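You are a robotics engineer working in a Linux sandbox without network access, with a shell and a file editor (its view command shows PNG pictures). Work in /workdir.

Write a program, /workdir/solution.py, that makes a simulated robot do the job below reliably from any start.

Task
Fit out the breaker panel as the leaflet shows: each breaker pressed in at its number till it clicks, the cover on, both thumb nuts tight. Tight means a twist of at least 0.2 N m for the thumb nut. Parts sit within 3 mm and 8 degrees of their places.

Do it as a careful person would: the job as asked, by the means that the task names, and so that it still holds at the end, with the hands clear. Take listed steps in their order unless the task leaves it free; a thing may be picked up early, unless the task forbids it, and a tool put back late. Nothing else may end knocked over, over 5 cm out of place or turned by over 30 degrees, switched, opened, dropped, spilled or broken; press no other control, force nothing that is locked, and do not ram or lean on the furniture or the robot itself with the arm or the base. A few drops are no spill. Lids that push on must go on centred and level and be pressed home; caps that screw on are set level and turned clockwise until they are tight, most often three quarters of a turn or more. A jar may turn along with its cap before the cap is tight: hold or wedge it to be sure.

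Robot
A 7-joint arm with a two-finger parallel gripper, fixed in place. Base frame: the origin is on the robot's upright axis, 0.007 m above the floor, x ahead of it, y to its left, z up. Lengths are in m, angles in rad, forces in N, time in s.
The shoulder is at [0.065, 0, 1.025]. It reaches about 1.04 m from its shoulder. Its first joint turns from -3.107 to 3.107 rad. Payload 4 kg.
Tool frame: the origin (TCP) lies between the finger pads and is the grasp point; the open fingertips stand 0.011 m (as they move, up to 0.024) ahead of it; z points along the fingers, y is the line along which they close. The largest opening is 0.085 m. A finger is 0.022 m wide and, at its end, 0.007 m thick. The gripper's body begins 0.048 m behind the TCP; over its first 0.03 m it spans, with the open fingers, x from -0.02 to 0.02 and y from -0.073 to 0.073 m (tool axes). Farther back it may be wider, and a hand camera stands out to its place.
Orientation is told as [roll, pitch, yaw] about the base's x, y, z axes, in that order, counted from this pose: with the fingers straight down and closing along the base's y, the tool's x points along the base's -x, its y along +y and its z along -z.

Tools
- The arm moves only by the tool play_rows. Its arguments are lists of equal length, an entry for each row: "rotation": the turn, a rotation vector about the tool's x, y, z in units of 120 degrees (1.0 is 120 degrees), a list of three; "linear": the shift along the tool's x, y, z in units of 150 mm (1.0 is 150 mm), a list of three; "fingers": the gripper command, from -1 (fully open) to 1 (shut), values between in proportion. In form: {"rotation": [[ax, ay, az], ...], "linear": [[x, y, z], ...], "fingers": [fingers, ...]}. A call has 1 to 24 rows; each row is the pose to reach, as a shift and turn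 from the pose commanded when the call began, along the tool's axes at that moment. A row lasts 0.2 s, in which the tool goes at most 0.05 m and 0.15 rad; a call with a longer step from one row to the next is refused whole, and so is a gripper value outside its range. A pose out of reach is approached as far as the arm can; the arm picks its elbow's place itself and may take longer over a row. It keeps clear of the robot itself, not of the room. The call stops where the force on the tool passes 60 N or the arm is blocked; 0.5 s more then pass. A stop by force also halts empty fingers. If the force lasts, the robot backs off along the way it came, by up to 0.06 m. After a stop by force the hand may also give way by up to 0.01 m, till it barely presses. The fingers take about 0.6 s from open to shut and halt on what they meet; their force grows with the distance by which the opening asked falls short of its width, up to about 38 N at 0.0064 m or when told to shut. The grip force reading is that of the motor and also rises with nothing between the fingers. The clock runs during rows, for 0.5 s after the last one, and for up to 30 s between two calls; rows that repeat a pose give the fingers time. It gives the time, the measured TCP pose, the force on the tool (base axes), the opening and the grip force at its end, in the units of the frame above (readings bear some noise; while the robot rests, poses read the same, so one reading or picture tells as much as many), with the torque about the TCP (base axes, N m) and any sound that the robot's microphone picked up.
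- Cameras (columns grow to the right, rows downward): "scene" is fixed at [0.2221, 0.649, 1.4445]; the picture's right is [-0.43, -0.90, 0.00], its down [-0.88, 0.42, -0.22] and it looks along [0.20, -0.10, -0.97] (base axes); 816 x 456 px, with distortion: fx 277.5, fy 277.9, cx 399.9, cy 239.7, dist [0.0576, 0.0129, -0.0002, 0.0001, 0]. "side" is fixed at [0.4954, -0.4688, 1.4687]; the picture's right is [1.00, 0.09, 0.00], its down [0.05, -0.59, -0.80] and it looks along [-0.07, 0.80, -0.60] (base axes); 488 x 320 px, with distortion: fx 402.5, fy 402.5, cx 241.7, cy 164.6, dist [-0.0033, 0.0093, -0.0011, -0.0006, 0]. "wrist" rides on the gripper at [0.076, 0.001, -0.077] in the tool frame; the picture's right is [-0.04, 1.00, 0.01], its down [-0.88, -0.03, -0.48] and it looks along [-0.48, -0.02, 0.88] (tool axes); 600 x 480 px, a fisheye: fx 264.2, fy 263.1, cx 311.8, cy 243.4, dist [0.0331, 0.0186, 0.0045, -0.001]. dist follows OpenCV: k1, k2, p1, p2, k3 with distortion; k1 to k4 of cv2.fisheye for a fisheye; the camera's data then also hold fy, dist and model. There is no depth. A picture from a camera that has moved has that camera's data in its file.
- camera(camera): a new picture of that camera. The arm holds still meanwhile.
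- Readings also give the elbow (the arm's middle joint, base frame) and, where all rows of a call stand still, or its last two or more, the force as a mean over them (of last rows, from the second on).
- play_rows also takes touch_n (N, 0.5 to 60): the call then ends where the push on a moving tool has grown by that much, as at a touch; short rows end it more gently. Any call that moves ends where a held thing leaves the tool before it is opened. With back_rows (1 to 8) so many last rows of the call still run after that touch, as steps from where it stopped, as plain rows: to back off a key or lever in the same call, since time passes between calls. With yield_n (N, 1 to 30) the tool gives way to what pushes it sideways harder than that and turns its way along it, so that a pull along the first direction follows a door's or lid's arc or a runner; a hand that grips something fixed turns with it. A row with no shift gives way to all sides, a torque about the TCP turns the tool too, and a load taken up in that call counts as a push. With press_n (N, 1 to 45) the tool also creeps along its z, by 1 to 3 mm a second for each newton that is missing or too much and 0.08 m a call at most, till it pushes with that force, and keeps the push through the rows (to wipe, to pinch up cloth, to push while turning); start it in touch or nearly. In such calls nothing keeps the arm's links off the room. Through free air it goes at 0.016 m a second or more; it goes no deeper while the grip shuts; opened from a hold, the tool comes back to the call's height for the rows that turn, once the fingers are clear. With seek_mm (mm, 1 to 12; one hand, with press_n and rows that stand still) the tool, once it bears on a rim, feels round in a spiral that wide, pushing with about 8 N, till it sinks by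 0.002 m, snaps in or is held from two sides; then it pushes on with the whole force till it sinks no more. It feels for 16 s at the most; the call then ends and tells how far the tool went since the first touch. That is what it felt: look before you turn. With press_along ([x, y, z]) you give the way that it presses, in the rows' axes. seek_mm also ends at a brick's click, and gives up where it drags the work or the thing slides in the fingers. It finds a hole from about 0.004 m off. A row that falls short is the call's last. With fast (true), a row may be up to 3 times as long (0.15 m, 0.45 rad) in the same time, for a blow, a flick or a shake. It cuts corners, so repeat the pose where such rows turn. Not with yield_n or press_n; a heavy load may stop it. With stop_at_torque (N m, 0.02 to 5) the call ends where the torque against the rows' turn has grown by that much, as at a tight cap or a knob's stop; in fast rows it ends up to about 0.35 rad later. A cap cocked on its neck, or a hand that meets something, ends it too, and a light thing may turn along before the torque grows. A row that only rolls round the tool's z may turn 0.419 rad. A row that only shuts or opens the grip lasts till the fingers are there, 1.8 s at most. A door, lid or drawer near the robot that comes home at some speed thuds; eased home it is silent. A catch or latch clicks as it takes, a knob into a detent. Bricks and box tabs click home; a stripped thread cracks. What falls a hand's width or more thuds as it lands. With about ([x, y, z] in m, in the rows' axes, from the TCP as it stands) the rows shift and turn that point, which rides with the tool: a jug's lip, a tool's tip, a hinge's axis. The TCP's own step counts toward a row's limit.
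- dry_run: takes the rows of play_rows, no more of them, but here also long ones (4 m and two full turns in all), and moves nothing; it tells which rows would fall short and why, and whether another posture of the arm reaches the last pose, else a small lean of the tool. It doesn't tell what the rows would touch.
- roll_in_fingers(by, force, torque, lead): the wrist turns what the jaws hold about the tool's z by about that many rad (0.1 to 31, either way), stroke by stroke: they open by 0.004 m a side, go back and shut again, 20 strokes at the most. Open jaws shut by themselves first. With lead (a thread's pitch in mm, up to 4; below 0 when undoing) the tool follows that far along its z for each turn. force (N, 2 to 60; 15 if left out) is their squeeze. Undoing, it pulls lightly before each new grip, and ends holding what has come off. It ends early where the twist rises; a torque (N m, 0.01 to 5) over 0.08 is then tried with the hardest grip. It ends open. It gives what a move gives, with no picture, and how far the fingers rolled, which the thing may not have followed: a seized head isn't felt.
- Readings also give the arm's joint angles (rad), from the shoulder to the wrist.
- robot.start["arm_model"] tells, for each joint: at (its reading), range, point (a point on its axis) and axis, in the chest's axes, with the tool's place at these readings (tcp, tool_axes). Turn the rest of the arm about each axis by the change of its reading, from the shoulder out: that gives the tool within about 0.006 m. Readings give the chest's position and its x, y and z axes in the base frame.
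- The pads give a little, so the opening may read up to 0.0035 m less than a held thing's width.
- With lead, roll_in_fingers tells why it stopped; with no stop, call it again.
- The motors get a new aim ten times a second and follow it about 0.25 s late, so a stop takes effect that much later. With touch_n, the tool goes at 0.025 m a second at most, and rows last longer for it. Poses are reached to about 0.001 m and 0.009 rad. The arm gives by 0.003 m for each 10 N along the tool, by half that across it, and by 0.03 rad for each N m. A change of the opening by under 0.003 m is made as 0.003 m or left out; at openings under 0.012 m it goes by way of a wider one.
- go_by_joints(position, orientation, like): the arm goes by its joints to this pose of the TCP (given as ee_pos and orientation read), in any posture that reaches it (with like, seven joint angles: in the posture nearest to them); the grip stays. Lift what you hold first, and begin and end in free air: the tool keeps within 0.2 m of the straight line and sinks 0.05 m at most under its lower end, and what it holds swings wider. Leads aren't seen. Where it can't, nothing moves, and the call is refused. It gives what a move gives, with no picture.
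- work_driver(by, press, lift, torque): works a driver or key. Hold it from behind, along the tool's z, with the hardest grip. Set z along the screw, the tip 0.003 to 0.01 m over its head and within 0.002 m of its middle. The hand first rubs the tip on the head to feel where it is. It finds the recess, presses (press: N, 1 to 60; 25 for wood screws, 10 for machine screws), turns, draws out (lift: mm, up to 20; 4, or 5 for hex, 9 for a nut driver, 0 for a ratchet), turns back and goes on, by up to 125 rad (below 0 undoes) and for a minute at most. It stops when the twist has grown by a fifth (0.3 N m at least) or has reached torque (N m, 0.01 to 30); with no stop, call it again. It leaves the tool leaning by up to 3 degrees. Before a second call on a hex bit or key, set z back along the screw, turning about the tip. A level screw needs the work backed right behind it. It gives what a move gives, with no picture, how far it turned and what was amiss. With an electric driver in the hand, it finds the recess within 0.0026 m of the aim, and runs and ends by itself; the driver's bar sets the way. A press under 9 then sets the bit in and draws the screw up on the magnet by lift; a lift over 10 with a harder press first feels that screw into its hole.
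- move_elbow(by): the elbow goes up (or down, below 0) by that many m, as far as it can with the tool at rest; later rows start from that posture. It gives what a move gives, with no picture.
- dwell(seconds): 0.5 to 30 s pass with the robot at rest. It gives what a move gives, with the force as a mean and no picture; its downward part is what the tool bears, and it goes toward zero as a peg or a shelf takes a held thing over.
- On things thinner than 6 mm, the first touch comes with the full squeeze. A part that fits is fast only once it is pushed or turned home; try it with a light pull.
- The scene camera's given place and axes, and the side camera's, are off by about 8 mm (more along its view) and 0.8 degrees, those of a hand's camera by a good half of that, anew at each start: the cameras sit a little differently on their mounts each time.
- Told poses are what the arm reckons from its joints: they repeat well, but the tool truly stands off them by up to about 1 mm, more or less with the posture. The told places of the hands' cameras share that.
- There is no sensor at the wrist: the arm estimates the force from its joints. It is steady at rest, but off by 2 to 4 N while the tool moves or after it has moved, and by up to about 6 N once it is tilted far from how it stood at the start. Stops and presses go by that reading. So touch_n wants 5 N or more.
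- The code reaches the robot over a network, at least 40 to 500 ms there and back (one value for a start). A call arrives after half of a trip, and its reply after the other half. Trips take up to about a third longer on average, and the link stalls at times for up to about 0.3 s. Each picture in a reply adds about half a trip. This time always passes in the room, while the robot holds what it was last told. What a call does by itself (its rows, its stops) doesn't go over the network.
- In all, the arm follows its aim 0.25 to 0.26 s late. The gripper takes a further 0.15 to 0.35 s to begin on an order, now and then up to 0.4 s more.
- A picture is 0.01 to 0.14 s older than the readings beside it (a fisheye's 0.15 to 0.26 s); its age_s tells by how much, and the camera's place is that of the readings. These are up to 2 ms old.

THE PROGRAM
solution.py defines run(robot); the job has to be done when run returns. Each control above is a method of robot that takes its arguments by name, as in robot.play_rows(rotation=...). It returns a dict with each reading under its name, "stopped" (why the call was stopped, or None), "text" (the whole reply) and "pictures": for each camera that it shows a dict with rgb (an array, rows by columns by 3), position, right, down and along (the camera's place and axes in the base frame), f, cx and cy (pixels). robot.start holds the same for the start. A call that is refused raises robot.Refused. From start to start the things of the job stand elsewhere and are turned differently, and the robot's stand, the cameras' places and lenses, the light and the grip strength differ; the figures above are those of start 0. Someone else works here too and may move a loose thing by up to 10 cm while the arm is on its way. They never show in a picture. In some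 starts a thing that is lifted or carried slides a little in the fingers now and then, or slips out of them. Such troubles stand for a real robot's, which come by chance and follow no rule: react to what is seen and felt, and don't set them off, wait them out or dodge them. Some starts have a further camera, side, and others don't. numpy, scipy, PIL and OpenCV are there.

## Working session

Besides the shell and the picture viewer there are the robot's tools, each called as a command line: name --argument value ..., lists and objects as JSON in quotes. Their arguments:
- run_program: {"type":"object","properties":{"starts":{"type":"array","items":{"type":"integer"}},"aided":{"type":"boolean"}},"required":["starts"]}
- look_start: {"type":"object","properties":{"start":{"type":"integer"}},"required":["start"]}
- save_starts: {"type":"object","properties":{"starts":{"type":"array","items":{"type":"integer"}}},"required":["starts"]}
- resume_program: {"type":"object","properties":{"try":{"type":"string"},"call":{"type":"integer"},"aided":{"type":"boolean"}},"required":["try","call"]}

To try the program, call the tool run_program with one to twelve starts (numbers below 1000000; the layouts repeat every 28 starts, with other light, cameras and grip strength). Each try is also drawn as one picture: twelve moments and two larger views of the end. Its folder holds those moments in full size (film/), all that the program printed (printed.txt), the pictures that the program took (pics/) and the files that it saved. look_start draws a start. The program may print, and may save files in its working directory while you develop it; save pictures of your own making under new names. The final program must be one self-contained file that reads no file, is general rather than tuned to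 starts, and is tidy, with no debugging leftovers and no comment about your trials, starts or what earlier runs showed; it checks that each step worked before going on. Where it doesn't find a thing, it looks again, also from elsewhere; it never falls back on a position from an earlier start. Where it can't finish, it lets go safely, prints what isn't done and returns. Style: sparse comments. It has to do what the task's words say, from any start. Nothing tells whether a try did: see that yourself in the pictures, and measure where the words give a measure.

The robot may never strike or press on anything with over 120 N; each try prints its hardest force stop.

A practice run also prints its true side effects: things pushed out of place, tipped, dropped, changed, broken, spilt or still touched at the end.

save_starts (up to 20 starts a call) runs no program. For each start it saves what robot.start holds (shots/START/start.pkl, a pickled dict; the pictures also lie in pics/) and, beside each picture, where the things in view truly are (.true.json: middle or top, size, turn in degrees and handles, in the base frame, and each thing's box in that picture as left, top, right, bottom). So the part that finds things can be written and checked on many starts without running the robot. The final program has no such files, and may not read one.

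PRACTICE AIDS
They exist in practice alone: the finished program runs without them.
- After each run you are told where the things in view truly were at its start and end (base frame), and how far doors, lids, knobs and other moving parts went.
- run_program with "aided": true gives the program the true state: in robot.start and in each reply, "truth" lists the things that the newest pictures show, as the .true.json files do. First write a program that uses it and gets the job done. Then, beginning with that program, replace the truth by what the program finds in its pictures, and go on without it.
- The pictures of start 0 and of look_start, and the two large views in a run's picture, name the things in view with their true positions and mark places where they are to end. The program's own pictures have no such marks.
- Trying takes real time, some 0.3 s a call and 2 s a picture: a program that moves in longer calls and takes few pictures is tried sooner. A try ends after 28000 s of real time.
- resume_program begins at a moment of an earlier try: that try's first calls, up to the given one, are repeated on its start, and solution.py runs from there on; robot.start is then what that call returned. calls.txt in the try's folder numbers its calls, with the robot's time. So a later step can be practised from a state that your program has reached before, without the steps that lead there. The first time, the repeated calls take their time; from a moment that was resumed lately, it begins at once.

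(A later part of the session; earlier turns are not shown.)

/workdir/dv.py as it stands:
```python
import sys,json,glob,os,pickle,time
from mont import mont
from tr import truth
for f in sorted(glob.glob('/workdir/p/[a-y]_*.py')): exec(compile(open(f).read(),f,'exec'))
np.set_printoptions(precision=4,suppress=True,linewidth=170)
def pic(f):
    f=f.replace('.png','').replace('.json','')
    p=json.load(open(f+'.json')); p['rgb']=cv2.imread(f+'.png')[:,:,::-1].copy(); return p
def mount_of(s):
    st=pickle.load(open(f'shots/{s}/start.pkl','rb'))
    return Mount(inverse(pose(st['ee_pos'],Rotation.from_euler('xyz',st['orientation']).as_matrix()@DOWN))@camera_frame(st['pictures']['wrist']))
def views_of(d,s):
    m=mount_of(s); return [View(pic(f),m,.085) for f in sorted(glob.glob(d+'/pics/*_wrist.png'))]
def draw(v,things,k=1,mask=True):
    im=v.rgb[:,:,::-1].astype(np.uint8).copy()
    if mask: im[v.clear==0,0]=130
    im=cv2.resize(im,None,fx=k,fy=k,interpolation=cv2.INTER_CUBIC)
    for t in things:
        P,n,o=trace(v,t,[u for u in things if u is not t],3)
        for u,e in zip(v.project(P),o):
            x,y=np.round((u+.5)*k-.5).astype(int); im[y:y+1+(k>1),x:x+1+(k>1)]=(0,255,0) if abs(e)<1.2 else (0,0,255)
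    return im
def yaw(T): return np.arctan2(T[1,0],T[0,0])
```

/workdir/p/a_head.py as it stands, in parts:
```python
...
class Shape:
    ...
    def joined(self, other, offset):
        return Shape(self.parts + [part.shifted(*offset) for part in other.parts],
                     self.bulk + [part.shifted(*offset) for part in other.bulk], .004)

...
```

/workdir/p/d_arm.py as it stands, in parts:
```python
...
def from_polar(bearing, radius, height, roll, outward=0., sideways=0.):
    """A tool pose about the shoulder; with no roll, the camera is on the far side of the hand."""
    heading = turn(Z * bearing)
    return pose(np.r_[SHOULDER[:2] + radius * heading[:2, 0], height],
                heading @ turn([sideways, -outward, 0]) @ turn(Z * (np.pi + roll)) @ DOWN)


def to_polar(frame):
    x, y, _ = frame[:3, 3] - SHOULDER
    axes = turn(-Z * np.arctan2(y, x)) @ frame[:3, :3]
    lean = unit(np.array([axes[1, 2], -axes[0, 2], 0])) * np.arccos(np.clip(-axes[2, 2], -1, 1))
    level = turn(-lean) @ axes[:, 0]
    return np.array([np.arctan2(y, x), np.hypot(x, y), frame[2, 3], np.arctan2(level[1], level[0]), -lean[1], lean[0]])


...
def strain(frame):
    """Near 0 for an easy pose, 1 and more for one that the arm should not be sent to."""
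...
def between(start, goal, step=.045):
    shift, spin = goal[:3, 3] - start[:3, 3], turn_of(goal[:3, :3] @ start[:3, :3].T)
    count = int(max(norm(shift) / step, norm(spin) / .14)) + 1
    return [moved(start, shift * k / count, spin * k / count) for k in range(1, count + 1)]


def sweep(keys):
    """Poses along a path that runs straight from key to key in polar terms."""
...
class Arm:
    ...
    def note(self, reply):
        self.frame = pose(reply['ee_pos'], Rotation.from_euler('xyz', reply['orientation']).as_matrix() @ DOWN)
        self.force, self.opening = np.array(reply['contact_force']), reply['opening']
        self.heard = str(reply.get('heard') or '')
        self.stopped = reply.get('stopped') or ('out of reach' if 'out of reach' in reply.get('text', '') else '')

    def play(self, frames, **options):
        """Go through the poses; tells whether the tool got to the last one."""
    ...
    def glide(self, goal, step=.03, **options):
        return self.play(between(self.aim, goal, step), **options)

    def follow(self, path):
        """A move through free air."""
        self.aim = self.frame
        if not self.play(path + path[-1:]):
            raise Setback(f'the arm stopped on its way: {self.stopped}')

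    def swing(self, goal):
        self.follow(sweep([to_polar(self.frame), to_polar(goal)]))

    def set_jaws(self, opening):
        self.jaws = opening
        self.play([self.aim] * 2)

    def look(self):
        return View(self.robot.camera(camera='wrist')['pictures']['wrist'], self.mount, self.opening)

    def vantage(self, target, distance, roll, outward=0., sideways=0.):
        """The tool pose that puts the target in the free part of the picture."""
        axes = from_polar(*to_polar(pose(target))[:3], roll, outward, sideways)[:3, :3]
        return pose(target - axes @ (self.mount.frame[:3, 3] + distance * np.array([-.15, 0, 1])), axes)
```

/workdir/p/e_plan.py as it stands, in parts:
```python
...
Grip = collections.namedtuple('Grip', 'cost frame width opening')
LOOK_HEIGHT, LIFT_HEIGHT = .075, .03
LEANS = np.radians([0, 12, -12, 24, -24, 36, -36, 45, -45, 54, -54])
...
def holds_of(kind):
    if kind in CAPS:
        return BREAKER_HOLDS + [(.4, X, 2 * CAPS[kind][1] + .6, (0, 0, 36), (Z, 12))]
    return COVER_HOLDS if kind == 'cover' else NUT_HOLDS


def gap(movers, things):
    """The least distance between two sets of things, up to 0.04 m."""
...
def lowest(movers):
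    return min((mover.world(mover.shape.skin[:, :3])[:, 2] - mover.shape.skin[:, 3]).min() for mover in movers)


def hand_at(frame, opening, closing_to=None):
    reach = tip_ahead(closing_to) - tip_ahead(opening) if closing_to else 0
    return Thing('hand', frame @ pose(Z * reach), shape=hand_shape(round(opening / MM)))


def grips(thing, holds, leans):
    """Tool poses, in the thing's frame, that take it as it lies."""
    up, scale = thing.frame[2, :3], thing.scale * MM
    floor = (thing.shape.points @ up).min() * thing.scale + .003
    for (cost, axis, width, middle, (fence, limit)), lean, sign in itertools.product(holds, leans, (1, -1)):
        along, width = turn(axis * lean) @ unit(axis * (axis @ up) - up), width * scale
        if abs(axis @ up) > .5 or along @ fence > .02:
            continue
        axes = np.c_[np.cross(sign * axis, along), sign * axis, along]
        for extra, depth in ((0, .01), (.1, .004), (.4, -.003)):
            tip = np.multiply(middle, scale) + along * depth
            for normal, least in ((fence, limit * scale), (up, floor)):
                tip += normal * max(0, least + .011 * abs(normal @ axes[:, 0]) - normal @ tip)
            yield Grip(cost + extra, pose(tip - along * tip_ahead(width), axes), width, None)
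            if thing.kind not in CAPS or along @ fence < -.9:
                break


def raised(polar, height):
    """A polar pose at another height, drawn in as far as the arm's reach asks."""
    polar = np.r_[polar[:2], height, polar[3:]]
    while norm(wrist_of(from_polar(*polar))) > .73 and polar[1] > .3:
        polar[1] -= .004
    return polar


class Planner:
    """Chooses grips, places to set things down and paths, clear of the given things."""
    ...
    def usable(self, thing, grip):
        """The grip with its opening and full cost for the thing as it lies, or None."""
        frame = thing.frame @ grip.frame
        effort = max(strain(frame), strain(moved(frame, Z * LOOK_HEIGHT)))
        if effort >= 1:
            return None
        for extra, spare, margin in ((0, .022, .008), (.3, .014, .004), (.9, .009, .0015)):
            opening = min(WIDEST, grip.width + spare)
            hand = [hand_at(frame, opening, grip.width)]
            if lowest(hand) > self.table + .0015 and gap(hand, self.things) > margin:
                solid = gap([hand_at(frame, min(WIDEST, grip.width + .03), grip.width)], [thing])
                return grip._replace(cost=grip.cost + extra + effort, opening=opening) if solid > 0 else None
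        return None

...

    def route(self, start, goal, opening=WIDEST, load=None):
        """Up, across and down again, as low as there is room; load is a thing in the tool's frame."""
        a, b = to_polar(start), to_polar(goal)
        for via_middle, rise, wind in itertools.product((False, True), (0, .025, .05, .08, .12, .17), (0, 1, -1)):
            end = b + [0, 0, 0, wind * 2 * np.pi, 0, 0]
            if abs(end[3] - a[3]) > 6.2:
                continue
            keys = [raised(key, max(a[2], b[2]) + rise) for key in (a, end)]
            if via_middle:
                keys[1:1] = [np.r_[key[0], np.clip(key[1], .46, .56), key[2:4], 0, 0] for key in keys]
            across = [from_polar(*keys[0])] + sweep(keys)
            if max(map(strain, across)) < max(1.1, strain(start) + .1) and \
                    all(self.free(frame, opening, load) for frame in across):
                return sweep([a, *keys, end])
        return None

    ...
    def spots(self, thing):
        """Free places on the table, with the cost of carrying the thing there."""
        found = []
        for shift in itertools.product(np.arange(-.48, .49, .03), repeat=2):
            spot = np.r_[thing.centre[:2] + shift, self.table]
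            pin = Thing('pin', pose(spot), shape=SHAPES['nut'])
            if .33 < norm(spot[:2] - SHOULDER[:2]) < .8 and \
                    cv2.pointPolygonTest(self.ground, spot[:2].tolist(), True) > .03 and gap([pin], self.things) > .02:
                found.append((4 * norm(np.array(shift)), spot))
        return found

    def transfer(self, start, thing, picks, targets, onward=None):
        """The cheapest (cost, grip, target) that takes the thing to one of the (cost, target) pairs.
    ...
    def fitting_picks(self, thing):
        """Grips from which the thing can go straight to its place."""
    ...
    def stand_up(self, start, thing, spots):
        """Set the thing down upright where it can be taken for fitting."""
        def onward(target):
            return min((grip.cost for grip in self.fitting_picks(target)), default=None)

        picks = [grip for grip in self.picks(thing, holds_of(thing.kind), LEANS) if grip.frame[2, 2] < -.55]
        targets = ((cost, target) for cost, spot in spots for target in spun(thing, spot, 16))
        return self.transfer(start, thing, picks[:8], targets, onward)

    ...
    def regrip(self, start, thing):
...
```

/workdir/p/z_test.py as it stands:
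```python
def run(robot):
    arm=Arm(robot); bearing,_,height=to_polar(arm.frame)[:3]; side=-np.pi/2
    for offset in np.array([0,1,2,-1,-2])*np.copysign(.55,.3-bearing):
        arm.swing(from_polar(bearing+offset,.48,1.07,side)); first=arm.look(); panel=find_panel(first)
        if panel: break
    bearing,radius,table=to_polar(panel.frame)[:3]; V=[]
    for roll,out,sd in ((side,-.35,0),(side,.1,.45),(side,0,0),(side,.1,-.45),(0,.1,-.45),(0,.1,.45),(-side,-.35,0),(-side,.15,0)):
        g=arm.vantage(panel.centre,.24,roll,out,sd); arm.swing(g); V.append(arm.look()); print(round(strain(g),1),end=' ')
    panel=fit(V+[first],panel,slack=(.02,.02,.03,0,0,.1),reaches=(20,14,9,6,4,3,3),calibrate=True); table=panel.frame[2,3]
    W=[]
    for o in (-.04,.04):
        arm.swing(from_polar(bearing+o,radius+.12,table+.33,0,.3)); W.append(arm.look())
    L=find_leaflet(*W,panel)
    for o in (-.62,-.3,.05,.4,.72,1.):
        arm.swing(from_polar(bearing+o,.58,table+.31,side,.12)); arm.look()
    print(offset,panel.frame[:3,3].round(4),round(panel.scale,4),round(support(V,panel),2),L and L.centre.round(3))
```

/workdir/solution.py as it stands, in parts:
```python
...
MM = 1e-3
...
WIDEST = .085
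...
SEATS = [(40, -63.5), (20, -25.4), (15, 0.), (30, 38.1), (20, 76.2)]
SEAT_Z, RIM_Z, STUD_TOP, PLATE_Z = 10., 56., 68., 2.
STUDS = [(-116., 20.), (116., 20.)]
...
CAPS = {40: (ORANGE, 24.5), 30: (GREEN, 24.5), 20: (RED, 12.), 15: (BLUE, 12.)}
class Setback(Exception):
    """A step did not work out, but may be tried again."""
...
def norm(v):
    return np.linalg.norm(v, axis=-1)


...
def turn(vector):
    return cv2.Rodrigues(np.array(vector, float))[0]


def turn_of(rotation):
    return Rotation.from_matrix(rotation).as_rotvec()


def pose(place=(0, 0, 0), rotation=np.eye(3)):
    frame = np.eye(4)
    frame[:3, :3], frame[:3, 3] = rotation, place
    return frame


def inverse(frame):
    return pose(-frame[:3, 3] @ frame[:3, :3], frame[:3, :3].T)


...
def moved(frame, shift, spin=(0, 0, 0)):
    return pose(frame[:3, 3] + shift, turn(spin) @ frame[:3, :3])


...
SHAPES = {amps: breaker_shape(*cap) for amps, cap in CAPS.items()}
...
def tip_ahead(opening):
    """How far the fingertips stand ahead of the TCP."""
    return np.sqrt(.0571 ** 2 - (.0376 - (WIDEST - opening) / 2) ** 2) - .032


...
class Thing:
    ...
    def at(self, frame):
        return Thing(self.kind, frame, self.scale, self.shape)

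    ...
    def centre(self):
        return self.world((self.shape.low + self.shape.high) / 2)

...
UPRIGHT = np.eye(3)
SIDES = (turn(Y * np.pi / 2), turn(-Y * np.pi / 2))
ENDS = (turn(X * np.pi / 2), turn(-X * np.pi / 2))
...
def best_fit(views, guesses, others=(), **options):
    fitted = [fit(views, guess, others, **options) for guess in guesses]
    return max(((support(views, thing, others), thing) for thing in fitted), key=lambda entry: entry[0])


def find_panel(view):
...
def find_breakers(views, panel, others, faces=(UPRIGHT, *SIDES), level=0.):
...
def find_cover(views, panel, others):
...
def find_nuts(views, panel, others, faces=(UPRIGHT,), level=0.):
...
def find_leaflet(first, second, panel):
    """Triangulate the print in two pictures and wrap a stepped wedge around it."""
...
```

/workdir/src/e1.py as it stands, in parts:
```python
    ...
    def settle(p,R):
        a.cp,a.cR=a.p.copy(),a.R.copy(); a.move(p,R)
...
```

```bash
cd /workdir && python - <<'E'
s=open('p/e_plan.py').read()
a=s.index("        for extra, spare, margin in"); b=s.index("    def route(")
s=s[:a]+'''        found = None
        for extra, spare, margin in ((.9, .009, .0015), (.3, .014, .004), (0, .022, .008)):
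            opening = min(WIDEST, grip.width + spare)
            hand = [hand_at(frame, opening, grip.width)]
            if lowest(hand) < self.table + .0015 or gap(hand, self.things) < margin:
                break
            found = grip._replace(cost=grip.cost + extra + effort, opening=opening)
        return found

    def picks(self, thing, holds, leans):
        found = filter(None, (self.usable(thing, grip) for grip in grips(thing, holds, leans)))
        return sorted(found, key=lambda grip: grip.cost)

'''+s[b:]
s=s.replace('''            yield Grip(cost + extra, pose(tip - along * tip_ahead(width), axes), width, None)
''','''            frame = pose(tip - along * tip_ahead(width), axes)
            if gap([hand_at(thing.frame @ frame, width + .004, width)], [thing]) > 0:
                yield Grip(cost + extra, frame, width, None)
''')
s=s.replace('''        return found

    def transfer''','''        return sorted(found, key=lambda entry: entry[0])[:60]

    def transfer''')
s=s.replace('''        picks = [grip for grip in self.picks(thing, holds_of(thing.kind), LEANS) if grip.frame[2, 2] < -.55]
''','''        picks = [grip for grip in self.picks(thing, holds_of(thing.kind), LEANS)
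                 if grip.frame[2, 2] < -.55 and lowest([hand_at(grip.frame, grip.width)]) > .002]
''')
open('p/e_plan.py','w').write(s)
E
(timeout 550 python t5.py 13 15 16 19 21 & timeout 550 python t5.py 24 26 34 35; wait) | grep -o "[0-9a-z]*@[^|]*\(s)\|FAIL\)"
cat > p/f_job.py <<'E'
# ---------------------------------------------------------------- the job

ATTEMPTS = 8
CAMERA_RIGHT = -np.pi / 2
NUDGES = np.array([(0, 0, 0), (0, 0, 0), (1, 0, 0), (0, 1, 0), (0, -1, 0), (-1, 0, 0),
                   (1, 1, 0), (1, -1, 0), (-1, 1, 0), (-1, -1, 0)]) * 1.2 * MM


def name_of(kind):
    return f'{kind} A breaker' if kind in CAPS else kind


def apart(a, b):
    """The most that any corner lies apart between two poses of a thing."""
    return norm(a.centre - b.centre) if a.kind == 'nut' else norm(a.outline - b.outline).max()


class Job:
    def __init__(self, robot):
        self.arm = Arm(robot)
        self.steps = [(amps, (x, 0, SEAT_Z)) for amps, x in SEATS] + [('cover', (0, 0, RIM_Z))]
        self.steps += [('nut', (*stud, RIM_Z + PLATE_Z)) for stud in STUDS]
        self.panel = self.ground = self.held = self.source = None
        self.leaflet, self.loose = [], []

    @property
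    def table(self):
        return self.panel.frame[2, 3]

    def others(self, thing=None):
        return [self.panel, *self.leaflet, *(other for other in self.loose if other is not thing)]

    def planner(self, without=None):
        return Planner(self.others(without), self.table, self.ground)

    def place_of(self, offset, panel=None):
        panel = panel or self.panel
        return panel.frame @ pose(np.multiply(offset, MM * panel.scale))

    # ---- looking around

    def look_from(self, frame):
        self.arm.swing(frame)
        return self.arm.look()

    def measure_panel(self):
        """Find the panel, and from several sides its pose, its size and the camera's mount."""
        arm = self.arm
        start = to_polar(arm.frame)[0]
        for radius, step in itertools.product((.48, .58), (0, 1, 2, -1, -2)):
            first = self.look_from(from_polar(start + step * np.copysign(.5, .3 - start), radius, 1.07, CAMERA_RIGHT))
            panel, views = find_panel(first), []
            if not panel:
                continue
            for roll, outward, sideways in ((-1, -.3, 0), (-1, .1, .45), (-1, 0, 0), (-1, .1, -.45),
                                            (0, .1, -.45), (0, .1, .45), (1, -.3, 0), (1, .15, 0)):
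                choices = [arm.vantage(panel.centre, .24, roll * np.pi / 2, outward + more, sideways)
                           for more in np.arange(0, .6, .08)]
                views.append(self.look_from(min(choices, key=lambda frame: max(.5, strain(frame)))))
            panel = fit(views + [first], panel, slack=(.02, .02, .03, 0, 0, .1), reaches=(20, 14, 9, 6, 4, 3, 3),
                        calibrate=True)
            if support(views, panel) > .5:
                self.panel = panel
                return
            arm.mount.frame = arm.mount.told
        raise Setback('the panel was not found')

    def measure_leaflet(self):
        bearing, radius = to_polar(self.panel.frame)[:2]
        for beyond in (.12, .07):
            pair = [self.look_from(from_polar(bearing + side, radius + beyond, self.table + .33, 0, .3))
                    for side in (-.04, .04)]
            leaflet = find_leaflet(*pair, self.panel)
            if leaflet:
                self.leaflet = [leaflet]
                return

    def survey(self):
        """Find the parts that are still to be fitted, from more places as long as any is missing."""
        wanted, bearing = collections.Counter(kind for kind, _ in self.steps), to_polar(self.panel.frame)[0]
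        arc, views = np.linspace(-.7, 1., 6), []
        for thorough, radius, roll, offsets in ((False, .58, CAMERA_RIGHT, arc), (True, .5, -CAMERA_RIGHT, -arc),
                                                (True, .64, 0, arc - .15)):
            views += [self.look_from(from_polar(bearing + offset, radius, self.table + .31, roll, 1.5 * (radius - .5)))
                      for offset in offsets]
            self.loose = []
            for kinds in (list(CAPS), ['cover'], ['nut']):
                found = self.find(kinds[0], views, thorough) if any(wanted[kind] for kind in kinds) else []
                for kind in kinds:
                    self.loose += [thing for thing in found if thing.kind == kind][:wanted[kind]]
            if len(self.loose) == len(self.steps):
                break
        if self.ground is None:
            feet = np.concatenate([thing.outline for thing in self.others()])
            self.ground = cv2.convexHull(feet[:, :2].astype(np.float32))

    def find(self, kind, views, thorough=False):
        if kind == 'cover':
            found = find_cover(views, self.panel, self.others())
        elif kind == 'nut':
            found = find_nuts(views, self.panel, self.others())
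        else:
            found = find_breakers(views, self.panel, self.others(), (UPRIGHT, *SIDES, *ENDS[:2 * thorough]))
        return [thing for _, thing in found]

    # ---- taking and carrying

    def travel(self, goal):
        arm = self.arm
        if not self.held:
            arm.jaws = WIDEST
        path = self.planner().route(arm.frame, goal, arm.opening if self.held else WIDEST, self.held)
        if not path:
            raise Setback('there is no free way')
        arm.follow(path)
        self.check_grip()

    def check_grip(self):
        if self.held and abs(self.arm.opening + .001 - self.source[1].width) > .004:
            raise Setback(f'the {name_of(self.held.kind)} is not in the fingers as it should be')

    def close_look(self, thing):
        """The thing's pose from where the hand is now."""
        view, others = self.arm.look(), self.others(thing)
        guesses = [thing]
        if thing.kind in CAPS:
            guesses.append(thing.at(thing.frame @ pose(rotation=turn(np.pi * Z))))
        score, seen = best_fit([view], guesses, others, reaches=(12, 7, 4, 3))
        if score < .45:
            raise Setback(f'the {name_of(thing.kind)} is not where it was')
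        return seen

    def pick(self, thing, grip):
        """Take the thing and lift it a little; False if a closer look asks for a new plan."""
        arm = self.arm
        self.travel(moved(thing.frame @ grip.frame, Z * LOOK_HEIGHT))
        planned, thing.frame = thing.at(thing.frame), self.close_look(thing).frame
        if thing.kind == 'nut':
            thing.frame = moved(planned.frame, thing.centre - planned.centre)
        if apart(thing, planned) > .005:
            return False
        goal = thing.frame @ grip.frame
        arm.set_jaws(grip.opening)
        arm.settle(moved(goal, Z * .045))
        if not arm.glide(goal, touch_n=12):
            raise Setback(f'the fingers met something beside the {name_of(thing.kind)}')
        arm.set_jaws(0)
        self.loose.remove(thing)
        self.held, self.source = thing.at(inverse(arm.frame) @ thing.frame), (arm.frame, grip)
        self.check_grip()
        view = arm.look()
        seen = fit([view], thing, self.others(), slack=(.002, .002, .0003, 0, 0, .03), reaches=(9, 5, 3, 3))
        if support([view], seen, self.others()) > .4:
            self.held = seen.at(inverse(view.tool) @ seen.frame)
        arm.follow(between(arm.frame, moved(goal, Z * LIFT_HEIGHT), .012))
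        self.check_grip()
        return True

    def remeasure(self, view):
        """See how the held thing sits in the fingers now."""
        self.check_grip()
        before = self.held.at(view.tool @ self.held.frame)
        slack = (.003, .003, .003, .05, .05, .02)
        near = fit([view], before, self.others(), slack=slack, reaches=(5, 3, 3))
        wide = fit([view], before, self.others(), slack=np.multiply(slack, 4), reaches=(26, 18, 12, 8, 5, 3, 3))
        score, seen = max(((support([view], thing, self.others()) + bonus, thing)
                           for bonus, thing in ((.05, near), (0, wide))), key=lambda entry: entry[0])
        if score < .35:
            raise Setback(f'the {name_of(before.kind)} has shifted in the fingers')
        if apart(seen, before) > .0015:
            self.held = seen.at(inverse(view.tool) @ seen.frame)

    def tool_for(self, place, above=0.):
        return moved(place, Z * above) @ inverse(self.held.frame)

    def release(self):
        arm = self.arm
        arm.set_jaws(self.source[1].opening)
        self.held = None
        arm.glide(from_polar(*raised(to_polar(arm.aim), arm.aim[2, 3] + LOOK_HEIGHT)), .02)

    def set_down(self, target):
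        arm = self.arm
        self.travel(self.tool_for(target.frame, LIFT_HEIGHT))
        self.remeasure(arm.look())
        arm.follow(between(arm.frame, self.tool_for(target.frame, .012), .012))
        arm.glide(self.tool_for(target.frame, -.0005), .005, touch_n=8)
        self.loose.append(target)
        self.release()

    def fetch(self, kind, place):
        """Get a part into the hand the way it is fitted, setting it down in between as often as that takes."""
        for _ in range(8):
            near = sorted((thing for thing in self.loose if thing.kind == kind),
                          key=lambda thing: norm(thing.centre - self.arm.frame[:3, 3]))
            plan = next(filter(None, (self.plan_for(thing, place) for thing in near)), None)
            if not plan:
                raise Setback(f'there is no way to take the {name_of(kind)}' if near else f'no {name_of(kind)} is seen')
            thing, grip, target = plan
            if self.pick(thing, grip):
                if not target:
                    return
                self.set_down(target)
        raise Setback(f'the {name_of(kind)} does not stay as it is put')

    def plan_for(self, thing, place):
        planner, options = self.planner(thing), []
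        for grip in planner.fitting_picks(thing):
            start, end = thing.frame @ grip.frame, place @ grip.frame
            roll = to_polar(start)[3]
            if thing.kind == 'nut':
                options.append((grip.cost + .1 * abs(roll), grip))
            elif strain(end) < 1:
                options.append((grip.cost + strain(end) + .1 * abs(roll - to_polar(end)[3]) - .3 * grip.frame[0, 0], grip))
        if options:
            return thing, min(options, key=lambda option: option[0])[1], None
        plan = planner.regrip(self.arm.frame, thing)
        return plan and (thing, *plan[1:])

    # ---- fitting

    def sight(self, views, offset):
        """The place on the panel as the pictures show it from this posture."""
        held = [self.held.at(view.tool @ self.held.frame) for view in views if self.held]
        slack = (.0003, .0003, .0002, 0, 0, .001)
        return self.place_of(offset, fit(views, self.panel, self.others()[1:] + held, slack=slack, reaches=(4, 3, 3)))

    def height_over(self, place):
        return (self.arm.frame @ self.held.frame - place)[2, 3]

    def line_up(self, offset, above, shift):
        """Hold the part over its place, look at both, and correct the difference."""
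        arm, shift = self.arm, self.panel.frame[:3, :3] @ shift
        arm.follow(between(arm.frame, self.tool_for(moved(self.place_of(offset), shift), above), .02))
        view = arm.look()
        self.remeasure(view)
        return self.sight([view], offset)

    def fit_breaker(self, offset):
        arm, axes, aside = self.arm, self.panel.frame[:3, :3], .004 * X
        self.travel(self.tool_for(moved(self.place_of(offset), axes @ aside), .09))
        place = self.line_up(offset, .09, aside)
        arm.settle(self.tool_for(moved(place, axes @ aside), .085))
        if not arm.glide(self.tool_for(moved(place, axes @ aside), .018), touch_n=10):
            raise Setback('the breaker met something over its seat')
        for nudge in NUDGES:
            place = moved(self.line_up(offset, .018, aside), axes @ nudge)
            arm.settle(self.tool_for(place, .016))
            clicked = self.press(place)
            arm.glide(self.tool_for(place, 0 if clicked else .018), .008)
            if clicked:
                return self.release()
        raise Setback('the breaker does not click in')

    def press(self, place):
        """Push down harder step by step, until the breaker clicks or proves to stand on something."""
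        arm = self.arm
        for depth in np.arange(-.012, .04, .004):
            arm.glide(self.tool_for(place, -depth), .005)
            height = self.height_over(place)
            if ('snap' in arm.heard or 'click' in arm.heard) and height < .004:
                return True
            self.check_grip()
            if arm.stopped or arm.force[2] > (10 if height > .004 else 48):
                return False
        return False

    def fit_cover(self, offset):
        arm, axes = self.arm, self.panel.frame[:3, :3]
        self.travel(self.tool_for(self.place_of(offset), .045))
        self.line_up(offset, .045, 0 * X)
        for nudge in NUDGES:
            place = moved(self.line_up(offset, .022, 0 * X), axes @ nudge)
            arm.settle(self.tool_for(place, .02))
            arm.glide(self.tool_for(place, -.001), .004, touch_n=7)
            view = arm.look()
            self.remeasure(view)
            if apart(self.held.at(view.tool @ self.held.frame), self.held.at(place)) < .005:
                return self.release()
            arm.glide(moved(arm.aim, Z * .025), .008)
        raise Setback('the cover does not go down over the studs')

    def fit_nut(self, offset):
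        arm = self.arm
        place, outward = self.place_of(offset), np.sign(offset[0])
        self.held = self.held.at(pose(self.held.frame[:3, 3], np.diag([outward, -outward, -1])))
        self.travel(self.tool_for(place, .04))
        place = self.line_up(offset, .02, 0 * X)
        arm.settle(self.tool_for(place, .014))
        arm.glide(self.tool_for(place, .006), .003)
        for _ in range(6):
            arm.note(arm.robot.roll_in_fingers(by=31, force=30, torque=.35, lead=1.))
            arm.aim = arm.frame
            if 'torque' in arm.stopped:
                break
        self.source = self.source[0], self.source[1]._replace(opening=arm.opening)
        self.release()

    def fit_next(self):
        kind, offset = self.steps[0]
        self.fetch(kind, self.place_of(offset))
        {'cover': self.fit_cover, 'nut': self.fit_nut}.get(kind, self.fit_breaker)(offset)
        self.panel.shape = self.panel.shape.joined(SHAPES[kind], offset)
        del self.steps[0]

    # ---- the whole

    def clear_hand(self):
        """Put back what is held and rise."""
        arm = self.arm
        if self.held and arm.opening > .005:
            home = self.source[0]
            try:
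                arm.glide(moved(arm.aim, Z * .02), .01)
                arm.follow(self.planner().route(arm.frame, moved(home, Z * LIFT_HEIGHT), arm.opening, self.held)
                           or [arm.frame])
            except Setback:
                pass
            arm.glide(moved(arm.aim, Z * (home - arm.aim)[2, 3]), .005, touch_n=6)
            self.source = home, self.source[1]._replace(opening=min(WIDEST, arm.opening + .015))
            self.release()
        self.held = None
        here = to_polar(arm.frame)
        arm.aim, high = arm.frame, raised(here, max(here[2], self.table + .2))
        arm.play(sweep([here, high]))
        arm.jaws = WIDEST
        arm.play(sweep([high, np.r_[here[0], .5, self.table + .31, np.clip(here[3], -2, 2), 0, 0]]))

    def run(self):
        self.measure_panel()
        self.measure_leaflet()
        self.survey()
        setbacks = 0
        while self.steps and setbacks < ATTEMPTS:
            try:
                if setbacks:
                    self.clear_hand()
                    self.survey()
                self.fit_next()
                setbacks = 0
            except Setback as trouble:
                print(f'Trying again: {trouble}.')
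                setbacks += 1
        self.clear_hand()


def run(robot):
    job = Job(robot)
    try:
        job.run()
    except (Setback, robot.Refused) as trouble:
        print(f'Giving up: {trouble}.')
    print('Not done: ' + ', '.join(name_of(kind) for kind, _ in job.steps) if job.steps else 'The panel is fitted out.')
E
python - <<'E'
s=open('/workdir/p/d_arm.py').read()
s=s.replace('''    def swing(''','''    def settle(self, goal):
        """Go to a pose in free air and take out what the arm falls short of it."""
        for _ in range(3):
            self.follow(between(self.frame, goal, .02))
            miss = inverse(goal) @ self.frame
            if norm(miss[:3, 3]) < .0004 and norm(turn_of(miss[:3, :3])) < .003:
                break

    def swing(''')
open('/workdir/p/d_arm.py','w').write(s)
E
rm p/z_test.py
cat > dbg.py <<'E'


# ---- development logging
import time as _time, traceback as _tb
np.set_printoptions(suppress=True, linewidth=200, precision=3)
_J=[None]; _LOG=[]; ATTEMPTS=3
def _log(*a):
    _LOG.append(' '.join(map(str,a))); open('log.txt','w').write('\n'.join(_LOG)+'\n')
def _d(a,b):
    m=inverse(b)@a; return np.r_[m[:3,3]*1e3,turn_of(m[:3,:3])*1e3].round(1)
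class _Robot:
    def __init__(s,r): s._r=r; s.start=r.start; s.Refused=r.Refused; s.n=0; s.last={}; s.truth=[]
    def __getattr__(s,k):
        def f(**kw):
            s.n+=1; r=getattr(s._r,k)(**kw)
            if 'clock' in r and 'ee_pos' in r: s.last=r
            if r.get('stopped') or r.get('heard') or 'out of reach' in r.get('text','') or k=='roll_in_fingers':
                _log(f'   #{s.n} {k}',{q:v for q,v in r.items() if q not in('text','orientation','gripper_force','elbow','chest position','chest axes','pictures','truth',"joints allow a turn about the tool's z of") and v is not None})
            return r
        return f
def _wrap(cls,name,after):
    f=getattr(cls,name)
    def g(self,*a,**k):
        j=_J[0]; held=j and j.held; t0=_time.process_time()
        try: r=f(self,*a,**k)
        except Setback as e: _log(f'#{j.arm.robot.n} SETBACK in {name}: {e}'); raise
        o=after(self,r,held,*a)
        dt=_time.process_time()-t0
        if o is not None: _log(f'#{j.arm.robot.n} t{j.arm.robot.last.get("clock",0):.0f} {name}',o,f'({dt:.0f}s)' if dt>4 else '')
        return r
    setattr(cls,name,g)
_S=[0]; _sup=support
def support(*a): _S.append(round(float(_sup(*a)),2)); return _S[-1]
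def _w(s,r,h):
    import pickle
    if len(s.steps)==8: pickle.dump([(t.kind,t.frame,t.scale,[(p.low,p.high) for p in t.shape.parts]) for t in s.others()],open('world.pkl','wb'))
    return [(t.kind,t.centre.round(3).tolist(),round(float(t.frame[2,2]),1)) for t in s.loose+s.leaflet]
_wrap(Job,'measure_panel',lambda s,r,h:(s.panel.frame[:3,3].round(4).tolist(),round(float(np.arctan2(s.panel.frame[1,0],s.panel.frame[0,0])),4),round(float(s.panel.scale),4),_S[-1],_d(s.arm.mount.frame,s.arm.mount.told)))
_wrap(Job,'survey',_w)
_wrap(Job,'close_look',lambda s,r,h,t:(t.kind,_S[-2:],_d(r.frame,t.frame)))
_wrap(Job,'pick',lambda s,r,h,t,g:r and (s.arm.opening,_S[-1],_d(s.held.frame,inverse(g.frame)),np.round(s.arm.robot.last['joint angles'],1)))
_wrap(Job,'plan_for',lambda s,r,h,t,p:r and (t.kind,round(r[1].cost,1),round(r[1].width,3),round(r[1].opening,3),to_polar(t.frame@r[1].frame).round(2),r[2] and (round(r[2].frame[2,2]),to_polar(r[2].frame@r[1].frame).round(2))))
_F=[]; _fit=fit
def fit(*a,**k): _F[:]=_F[-1:]+[_fit(*a,**k)]; return _F[-1]
_wrap(Job,'remeasure',lambda s,r,h,v:(_S[-2:],_d(_F[-2].frame,v.tool@h.frame),'' if s.held is h else ('TAKEN',_d(s.held.frame,h.frame))))
_wrap(Job,'sight',lambda s,r,h,v,o:_d(r,s.place_of(o)))
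_wrap(Job,'press',lambda s,r,h,p:(r,s.arm.force,_d(s.arm.frame@s.held.frame,p)))
_wrap(Arm,'settle',lambda s,r,h,g:_d(s.frame,g) if h else None)
def run(robot):
    t0=_time.time(); job=_J[0]=Job(_Robot(robot))
    try: job.run()
    except Exception: print(_tb.format_exc()[-700:])
    print('LEFT',[k for k,_ in job.steps],f'{_time.time()-t0:.0f}s')
E
cat > mk.sh <<'E'
cd /workdir; cat p/*.py > final.py; cat final.py dbg.py > solution.py; python -c "import solution"
E
sh mk.sh
```

```text
40@0.65 S0.7/w41/0cm U0.6/w41/1cm F0.0 (38s)
20@0.47 S1.2/w41/0cm U1.0/w41/2cm F0.0 (59s)
30@0.81 S1.7/w43/12cm U0.5/w41/1cm F0.1 (37s)
40@0.54 S0.9/w40/0cm U0.8/w40/1cm F0.0 (72s)
20@0.43 S2.3/w42/0cm U1.3/w40/2cm F0.1 (89s)
40@0.60 S0.9/w40/0cm U0.7/w40/1cm F0.0 (101s)
40@0.73 S1.1/w44/6cm U0.5/w44/1cm F0.0 (48s)
30@0.59 S0.7/w44/0cm U0.7/w44/1cm F0.0 (85s)
20@0.64 S0.5/w44/0cm U0.4/w44/2cm F0.0 (6s)
40@0.80 S2.6/w44/9cm U2.1/w44/1cm F0.4 (57s)
15@0.59 S1.0/w44/0cm U0.8/w44/2cm F0.0 (22s)
20@0.44 S1.3/w40/3cm U1.1/w40/2cm F0.0 (159s)
30@0.64 S0.5/w40/0cm U0.4/w40/1cm F0.0 (8s)
15@0.30 S2.8/w45/7cm U1.5/w42/2cm F0.1 (132s)
40@0.67 S1.6/w41/4cm U0.4/w41/1cm F0.0 (49s)
20@0.63 S1.4/w41/0cm U0.5/w41/2cm F0.0 (14s)
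30@0.75 S1.9/w44/9cm U0.5/w41/1cm F0.0 (46s)
```

run_program --starts '[15,24]'

```text
start 15: the program ran to its end; ended at 870 s after 413 calls; force stops 0; side effects: none; picture: runs/010_start15/film.png
truly, at the start (base frame, m): panel cover middle [0.744, 0.267, 0.746], turned -100.0 degrees; forty amp breaker middle [0.216, 0.606, 0.76], turned -80.0 degrees; twenty amp breaker middle [0.155, 0.362, 0.748], turned 18.0 degrees; fifteen amp breaker middle [0.094, 0.463, 0.748], turned 150.0 degrees; thirty amp breaker middle [0.094, 0.716, 0.76], turned 47.0 degrees; twenty amp breaker middle [0.0, 0.55, 0.748], turned 18.0 degrees; thumb nut middle [0.331, 0.26, 0.744], turned 98.0 degrees; thumb nut middle [0.51, 0.078, 0.744], turned -74.0 degrees
truly, at the end (base frame, m): panel cover middle [0.349, 0.397, 0.798], turned -41.0 degrees; forty amp breaker middle [0.304, 0.437, 0.779], turned -41.0 degrees; twenty amp breaker middle [0.331, 0.413, 0.779], turned -41.0 degrees; fifteen amp breaker middle [0.349, 0.398, 0.779], turned -41.0 degrees; thirty amp breaker middle [0.376, 0.374, 0.779], turned -41.0 degrees; twenty amp breaker middle [0.403, 0.351, 0.779], turned -41.0 degrees; thumb nut middle [0.31, 0.654, 0.744], turned 48.0 degrees; thumb nut middle [0.44, 0.326, 0.798], turned -68.0 degrees; leaflet middle [0.494, 0.646, 0.873], turned -54.0 degrees
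Trying again: the 20 A breaker is not in the fingers as it should be.
LEFT [] 994s

start 24: the program ran to its end; ended at 357 s after 142 calls; force stops 0; side effects: none; picture: runs/010_start24/film.png
truly, at the start (base frame, m): panel cover middle [0.507, 0.298, 0.756], turned 139.0 degrees; forty amp breaker middle [0.099, 0.659, 0.771], turned -27.0 degrees; twenty amp breaker middle [0.019, 0.501, 0.758], turned -53.0 degrees; fifteen amp breaker middle [-0.016, 0.584, 0.758], turned 163.0 degrees; thirty amp breaker middle [0.044, 0.794, 0.771], turned 157.0 degrees; twenty amp breaker middle [-0.133, 0.657, 0.758], turned -160.0 degrees; thumb nut middle [0.36, 0.169, 0.754], turned -6.0 degrees; thumb nut middle [0.401, 0.042, 0.754], turned 175.0 degrees; leaflet middle [0.36, 0.687, 0.883], turned -47.0 degrees
truly, at the end (base frame, m): panel cover middle [0.507, 0.298, 0.756], turned 139.0 degrees; forty amp breaker middle [0.202, 0.488, 0.799], turned -45.0 degrees; twenty amp breaker middle [0.019, 0.501, 0.758], turned -53.0 degrees; fifteen amp breaker middle [-0.016, 0.584, 0.758], turned 163.0 degrees; thirty amp breaker middle [0.044, 0.794, 0.771], turned 157.0 degrees; twenty amp breaker middle [-0.133, 0.657, 0.758], turned -160.0 degrees; thumb nut middle [0.36, 0.169, 0.754], turned -6.0 degrees; thumb nut middle [0.401, 0.042, 0.754], turned 175.0 degrees
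Trying again: the 40 A breaker is not in the fingers as it should be.
Trying again: the arm stopped on its way: stopped in row 12: the held thing left the tool; the commanded pose is now the measured one.
Trying again: no 40 A breaker is seen.
LEFT [40, 20, 15, 30, 20, 'cover', 'nut', 'nut'] 506s
```

```bash
cd /workdir && cut -c1-230 runs/010_start15/log.txt | sed 's/  */ /g; s/array//g' | awk 'NR<48 || NR>112'
```

```text
#19 t40 measure_panel ([0.3483, 0.3975, 0.7356], -0.7136, 0.9406, 0.85, ([-0.8, 4.6, 5.3, -4.9, 6.1, -2.3])) 
#35 t69 survey [(40, [0.216, 0.606, 0.759], 0.0), (30, [0.094, 0.716, 0.759], 0.0), (20, [0.0, 0.549, 0.747], 0.0), (20, [0.156, 0.361, 0.747], 0.0), (15, [0.094, 0.463, 0.747], 0.0), ('cover', [0.743, 0.267, 0.745], 1.0), ('nut',
#35 t69 plan_for (40, 0, np.float64(0.04), np.float64(0.062), ([1.33, 0.64, 0.77, 0.42, 0. , 0. ]), (0, ([1.35, 0.62, 0.77, 1.79, 0. , 0. ]))) (86s)
#37 t105 close_look (40, [0.93, 0.78], ([ 0.2, 0.2, -0.4, -1.1, 0. , -0. ])) 
#45 t120 pick (0.0397, 0.71, ([-0.2, 0.5, -0.1, -3.2, -1.3, -5.4]), ([ 1.1, 1.1, -0.5, 1. , 0.5, 1.2, 0.2])) 
#47 t123 remeasure ([0.83, 0.82], ([-0.5, -0.1, -0.4, 3.2, -1.3, 2.2]), '') 
#51 t130 plan_for (40, np.float64(0.2), np.float64(0.04), np.float64(0.062), ([ 1.37, 0.62, 0.77, -1.37, 0.13, -0.62]), (1, ([ 1.34, 0.62, 0.8 , 1.81, 0.22, -0.92]))) 
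#54 t140 close_look (40, [0.83, 0.68], ([ 0.2, -0.1, -0.2, 8.4, -0. , 0. ])) 
#62 t155 pick (0.0397, 0.89, ([ 0.2, -0.5, 0.3, -5.7, -6. , 1.9]), ([ 1.7, 1. , 0.2, 1.2, 0.6, 1. , -2. ])) 
#65 t162 remeasure ([0.93, 0.93], ([-0. , 0.2, 0.5, 1.1, 19.4, 1.2]), ('TAKEN', ([-0. , 0.2, 0.5, 1.1, 19.4, 1.2]))) 
#69 t170 plan_for (40, 0, np.float64(0.04), np.float64(0.062), ([1.32, 0.63, 0.8 , 1.82, 0. , 0. ]), None) 
#71 t174 close_look (40, [0.94, 0.73], ([ 1.3, -0.7, 0.3, 0. , 0. , 4.3])) 
#79 t188 pick (0.0397, 0.9, ([-0.8, -0.2, -0.5, 0.9, 5.3, 6.5]), ([ 1.1, 1. , -0.7, 1. , 0.6, 1.2, 1.5])) 
#83 t198 remeasure ([0.86, 0.86], ([-0.4, 0.2, 0.8, 5.4, 16.2, -3.6]), ('TAKEN', ([-0.4, 0.2, 0.8, 5.4, 16.2, -3.6]))) 
#83 t198 sight [-0.2 0.1 0.1 0. 0. 0.1] 
#86 t203 settle [-0.7 -0.1 0.2 1.4 -0.4 -7.6] 
#89 t208 remeasure ([0.87, 0.87], ([ 0.7, -0.3, 0.1, -3.7, -13.5, 1.7]), '') 
#89 t208 sight [-0.2 -0.1 -0.1 0. 0. 0.4] 
#90 t210 settle [ 0.2 0.1 -0. 1.2 -0.5 1.6] 
 #98 play_rows {'clock': 219.3, 'ee_pos': [0.3032, 0.4365, 0.8117], 'contact_force': [-4.2, -9.1, 32.2], 'ft_torque': [-0.24, 0.28, 0.03], 'opening': 0.0397, 'joint angles': [1.176, 0.721, 0.176, 1.634, -0.147, 0.803, -1.656], '
#98 t219 press (True, ([-4.2, -9.1, 32.2]), ([-0.2, 0.2, 1.2, 6.3, 11.4, -1.5])) 
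#101 t225 plan_for (20, np.float64(0.5), np.float64(0.04), np.float64(0.062), ([ 1.39, 0.36, 0.76, 2.07, 0.3 , -0.55]), (1, ([ 1.37, 0.41, 0.8 , -2.15, -0.52, -0.79]))) 
#104 t236 close_look (20, [0.89, 0.8], ([ 0.5, -0. , -1.1, 0.6, -0. , 0. ])) 
#112 t251 pick (0.0397, 0.59, ([ 0.3, 0.9, -1. , 3.7, -1.6, 0.2]), ([ 1.6, 0.7, -0.4, 2.3, 1.4, 0.9, 0.2])) 
#115 t262 remeasure ([0.92, 0.91], ([-0.3, -1.1, 1.3, -4.2, 15.1, 6.4]), ('TAKEN', ([-0.3, -1.1, 1.3, -4.2, 15.1, 6.4]))) 
#119 t269 plan_for (20, np.float64(0.1), np.float64(0.04), np.float64(0.062), ([1.33, 0.4 , 0.8 , 1.02, 0. , 0. ]), None) 
#122 t278 close_look (20, [0.92, 0.82], ([ 1.2, -0.7, 0.1, 0. , 0. , 3.1])) 
#130 t292 pick (0.0397, 0.9, ([-0.3, -0.1, -0.1, -0.4, 0.4, 4. ]), ([ 0.9, 0.6, -0.7, 1.9, 0.6, 0.8, 0.5])) 
#134 t301 remeasure ([0.88, 0.88], ([-0.3, 0.3, 0.9, 9.3, 19.2, -3.8]), ('TAKEN', ([-0.3, 0.3, 0.9, 9.3, 19.2, -3.8]))) 
#134 t301 sight [-0.2 -0.2 0.1 0. 0. 0.2] 
#137 t306 settle [-0.4 -0.7 0.6 -5.2 1.4 0.1] 
#140 t311 remeasure ([0.87, 0.88], ([ 0.7, -0.2, -0. , -3.3, -15.4, -1.1]), '') 
#140 t311 sight [-0.2 -0.2 -0.1 0. 0. 0.4] 
#143 t316 settle [ 0.4 -0.1 -0.2 1.8 -2.6 2.3] 
 #152 play_rows {'clock': 325.9, 'ee_pos': [0.3301, 0.4136, 0.8112], 'contact_force': [-6.9, -9.6, 37.8], 'ft_torque': [-0.04, 0.19, 0.28], 'opening': 0.0397, 'joint angles': [1.04, 0.712, 0.072, 1.648, -0.054, 0.792, -1.663], '
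#152 t326 press (True, ([-6.9, -9.6, 37.8]), ([-0.1, 0.2, 1.2, 1.9, 10.6, -2.3])) 
#155 t331 plan_for (15, np.float64(1.1), np.float64(0.04), np.float64(0.054), ([1.43, 0.45, 0.76, 1.19, 0.23, 0.58]), (1, ([ 1.53, 0.46, 0.8 , 1.61, 0.03, -0.94]))) 
#158 t341 close_look (15, [0.88, 0.79], ([ 0.5, -0.3, -0.5, -0.1, 0. , -0. ])) 
#166 t354 pick (0.0397, 0.91, ([ 0. , -0.5, -0.3, -5.4, -2.3, 3.6]), ([ 0.4, 1.1, -1. , 1.9, 0.5, 0.5, 1.1])) 
#168 t360 remeasure ([0.92, 0.92], ([-0.7, 0.1, 0.2, 1.7, 41.3, -1.6]), ('TAKEN', ([-0.7, 0.1, 0.2, 1.7, 41.3, -1.6]))) 
#172 t367 plan_for (15, 0, np.float64(0.04), np.float64(0.062), ([1.5 , 0.46, 0.8 , 1.64, 0. , 0. ]), None) 
#174 t370 close_look (15, [0.93, 0.84], ([0. , 1. , 0.1, 0. , 0. , 3.1])) 
#182 t384 pick (0.0397, 0.9, ([-0.4, -0. , -0.6, 1.6, 0.6, 3.9]), ([ 1.1, 0.7, -0.7, 1.7, 0.6, 0.9, 1.1])) 
#186 t394 remeasure ([0.87, 0.87], ([-0.2, 0.2, 1.2, 8.7, 20.9, -5.5]), ('TAKEN', ([-0.2, 0.2, 1.2, 8.7, 20.9, -5.5]))) 
#186 t394 sight [-0.2 -0.1 -0.1 0. 0. 0. ] 
#189 t399 settle [ 0.3 -0.2 -0. -4. 8.4 7.9] 
#192 t404 remeasure ([0.89, 0.89], ([ 0.8, -0. , -0.1, 2.9, -18.1, -1.8]), '') 
#390 t787 close_look ('nut', [0.64, 0.84], ([ -0.6, 0.4, 0. , 0. , 0. , -29.8])) 
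#396 t799 pick (0.0248, 0.68, ([-1.9, -0.4, -0.1, 1.8, 0.8, 0.1]), ([ 0.2, 0.7, 0. , 1.8, -0. , 0.7, -0.2])) 
#399 t804 remeasure ([0.63, 0.62], ([ 0.2, -0.1, 0.3, -2.4, -1.7, -0.1]), '') 
#399 t804 sight [ 0.1 -0. -0. 0. 0. -0. ] 
#402 t809 settle [ 0.7 0.5 0.7 -5. 0. -1. ] 
 #404 roll_in_fingers {'stopped': 'the grip shut on nothing', 'clock': 832.0, 'ee_pos': [0.4475, 0.3332, 0.8316], 'contact_force': [0.1, 0.8, 0.0], 'mean force': [0.01, 0.8, -0.1], 'ft_torque': [-0.06, 0.07, 0.08], 'opening': 0.
 #405 roll_in_fingers {'stopped': 'the grip shut on nothing', 'clock': 853.9, 'ee_pos': [0.4417, 0.3381, 0.835], 'contact_force': [-0.4, 1.0, 0.0], 'mean force': [-0.48, 0.94, -0.03], 'ft_torque': [-0.03, 0.01, 0.01], 'opening':
 #406 roll_in_fingers {'stopped': 'the jaws are shut, and hold nothing', 'clock': 856.3, 'ee_pos': [0.4417, 0.3381, 0.835], 'contact_force': [-0.4, 1.0, 0.0], 'mean force': [-0.48, 0.98, -0.06], 'ft_torque': [-0.03, 0.02, 0.0], 
 #407 roll_in_fingers {'stopped': 'the jaws are shut, and hold nothing', 'clock': 858.8, 'ee_pos': [0.4417, 0.3381, 0.835], 'contact_force': [-0.4, 1.0, -0.1], 'mean force': [-0.43, 0.97, -0.07], 'ft_torque': [-0.02, 0.01, 0.01]
 #408 roll_in_fingers {'stopped': 'the jaws are shut, and hold nothing', 'clock': 861.2, 'ee_pos': [0.4417, 0.3381, 0.835], 'contact_force': [-0.5, 0.9, 0.0], 'mean force': [-0.45, 0.97, -0.07], 'ft_torque': [-0.03, 0.0, 0.02], 
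 #409 roll_in_fingers {'stopped': 'the jaws are shut, and hold nothing', 'clock': 863.7, 'ee_pos': [0.4417, 0.3381, 0.835], 'contact_force': [-0.5, 0.9, -0.1], 'mean force': [-0.49, 0.97, -0.09], 'ft_torque': [-0.03, 0.0, 0.0], 
```

```bash
cd /workdir && cut -c1-330 runs/010_start24/log.txt | sed 's/  */ /g; s/array//g'
```

```text
#19 t32 measure_panel ([0.2435, 0.4527, 0.7463], -0.7949, 0.9802, 0.85, ([ 3.4, 3.8, -1.8, -6. , 0.3, -12.1])) 
#35 t56 survey [(40, [0.098, 0.658, 0.77], 0.0), (30, [0.043, 0.793, 0.77], 0.0), (20, [0.019, 0.5, 0.758], 0.0), (20, [-0.134, 0.656, 0.758], 0.0), (15, [-0.016, 0.583, 0.758], 0.0), ('cover', [0.506, 0.298, 0.756], 1.0), ('nut', [0.36, 0.168, 0.754], 1.0), ('nut', [0.401, 0.041, 0.754], 1.0), ('leaflet', [0.352, 0.682, 0.896],
#35 t56 plan_for (40, 0, np.float64(0.041), np.float64(0.063), ([ 1.54, 0.67, 0.78, 1.13, 0. , -0. ]), (0, ([1.55, 0.66, 0.78, 1.6 , 0. , 0. ]))) (35s)
#38 t93 close_look (40, [0.94, 0.74], ([-0.5, 0.3, 0.3, 10.4, -0. , 0. ])) 
#44 SETBACK in pick: the 40 A breaker is not in the fingers as it should be
#59 t126 survey [(40, [0.002, 0.673, 0.77], 0.0), (30, [0.043, 0.792, 0.77], 0.0), (20, [0.019, 0.499, 0.758], 0.0), (20, [-0.134, 0.656, 0.758], 0.0), (15, [-0.017, 0.583, 0.758], 0.0), ('cover', [0.506, 0.298, 0.756], 1.0), ('nut', [0.401, 0.04, 0.754], 1.0), ('nut', [0.36, 0.168, 0.754], 1.0), ('leaflet', [0.352, 0.682, 0.896
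#59 t126 plan_for (40, np.float64(0.3), np.float64(0.041), np.float64(0.063), ([ 1.68, 0.69, 0.78, -2.19, -0. , -0. ]), (0, ([ 1.64, 0.63, 0.78, -0.85, 0. , 0. ]))) (62s)
#61 t160 close_look (40, [0.89, 0.84], ([ 0.8, 0.1, 0.5, -0.5, 0. , -0. ])) 
#67 t170 pick (0.0412, 0.85, ([-0.9, -0.7, 0.7, -8.3, 2. , -3.6]), ([ 1.6, 1.2, -0.5, 0.7, 0.4, 1.3, -2.4])) 
#69 t173 remeasure ([0.87, 0.87], ([ 0.2, 0.4, 0. , 6.1, -9.1, 1.4]), '') 
#73 t178 plan_for (40, 0, np.float64(0.041), np.float64(0.063), ([ 1.65, 0.62, 0.78, 2.27, 0.41, -0.48]), (1, ([1.6 , 0.64, 0.81, 1.54, 0.03, 0.94]))) 
#76 t187 close_look (40, [0.93, 0.72], ([ 0.2, 1.6, -0.6, 11.6, -0. , 0. ])) 
#84 t199 pick (0.0412, 0.82, ([-0.1, 1. , -0.3, 14.6, -2.9, -5. ]), ([ 1.5, 1. , -0.8, 1.6, 1.5, 1.2, 1. ])) 
#86 t204 remeasure ([0.92, 0.92], ([ 0.7, -0.1, 2.3, 2.5, -10.3, 1. ]), ('TAKEN', ([ 0.7, -0.1, 2.3, 2.5, -10.3, 1. ]))) 
#90 t210 plan_for (40, 0, np.float64(0.041), np.float64(0.063), ([ 1.61, 0.64, 0.81, -1.61, 0. , 0. ]), None) 
#93 t218 close_look (40, [0.9, 0.7], ([ 0.1, -0.4, 0.1, 0. , 0. , 3.2])) 
#100 t229 pick (0.0412, 0.92, ([-0.7, -0.3, -1.3, 0.3, 1.6, 7.9]), ([ 1.4, 1. , -0.4, 0.9, 0.4, 1.3, -1.8])) 
 #101 play_rows {'stopped': 'stopped in row 12: the held thing left the tool; the commanded pose is now the measured one', 'clock': 232.3, 'ee_pos': [0.2039, 0.4934, 0.9156], 'contact_force': [-0.6, 0.2, 1.9], 'ft_torque': [-0.23, -0.12, -0.01], 'opening': 0.0, 'joint angles': [1.079, 0.628, -0.346, 1.454, 0.225, 1.098, -2.274
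#140 t324 survey [(30, [0.043, 0.792, 0.77], 0.0), (20, [0.019, 0.499, 0.758], 0.0), (20, [-0.134, 0.656, 0.758], 0.0), (15, [-0.016, 0.582, 0.758], 0.0), ('cover', [0.505, 0.298, 0.755], 1.0), ('nut', [0.359, 0.168, 0.754], 1.0), ('nut', [0.4, 0.041, 0.754], 1.0), ('leaflet', [0.352, 0.682, 0.896], 1.0)] (80s)
```

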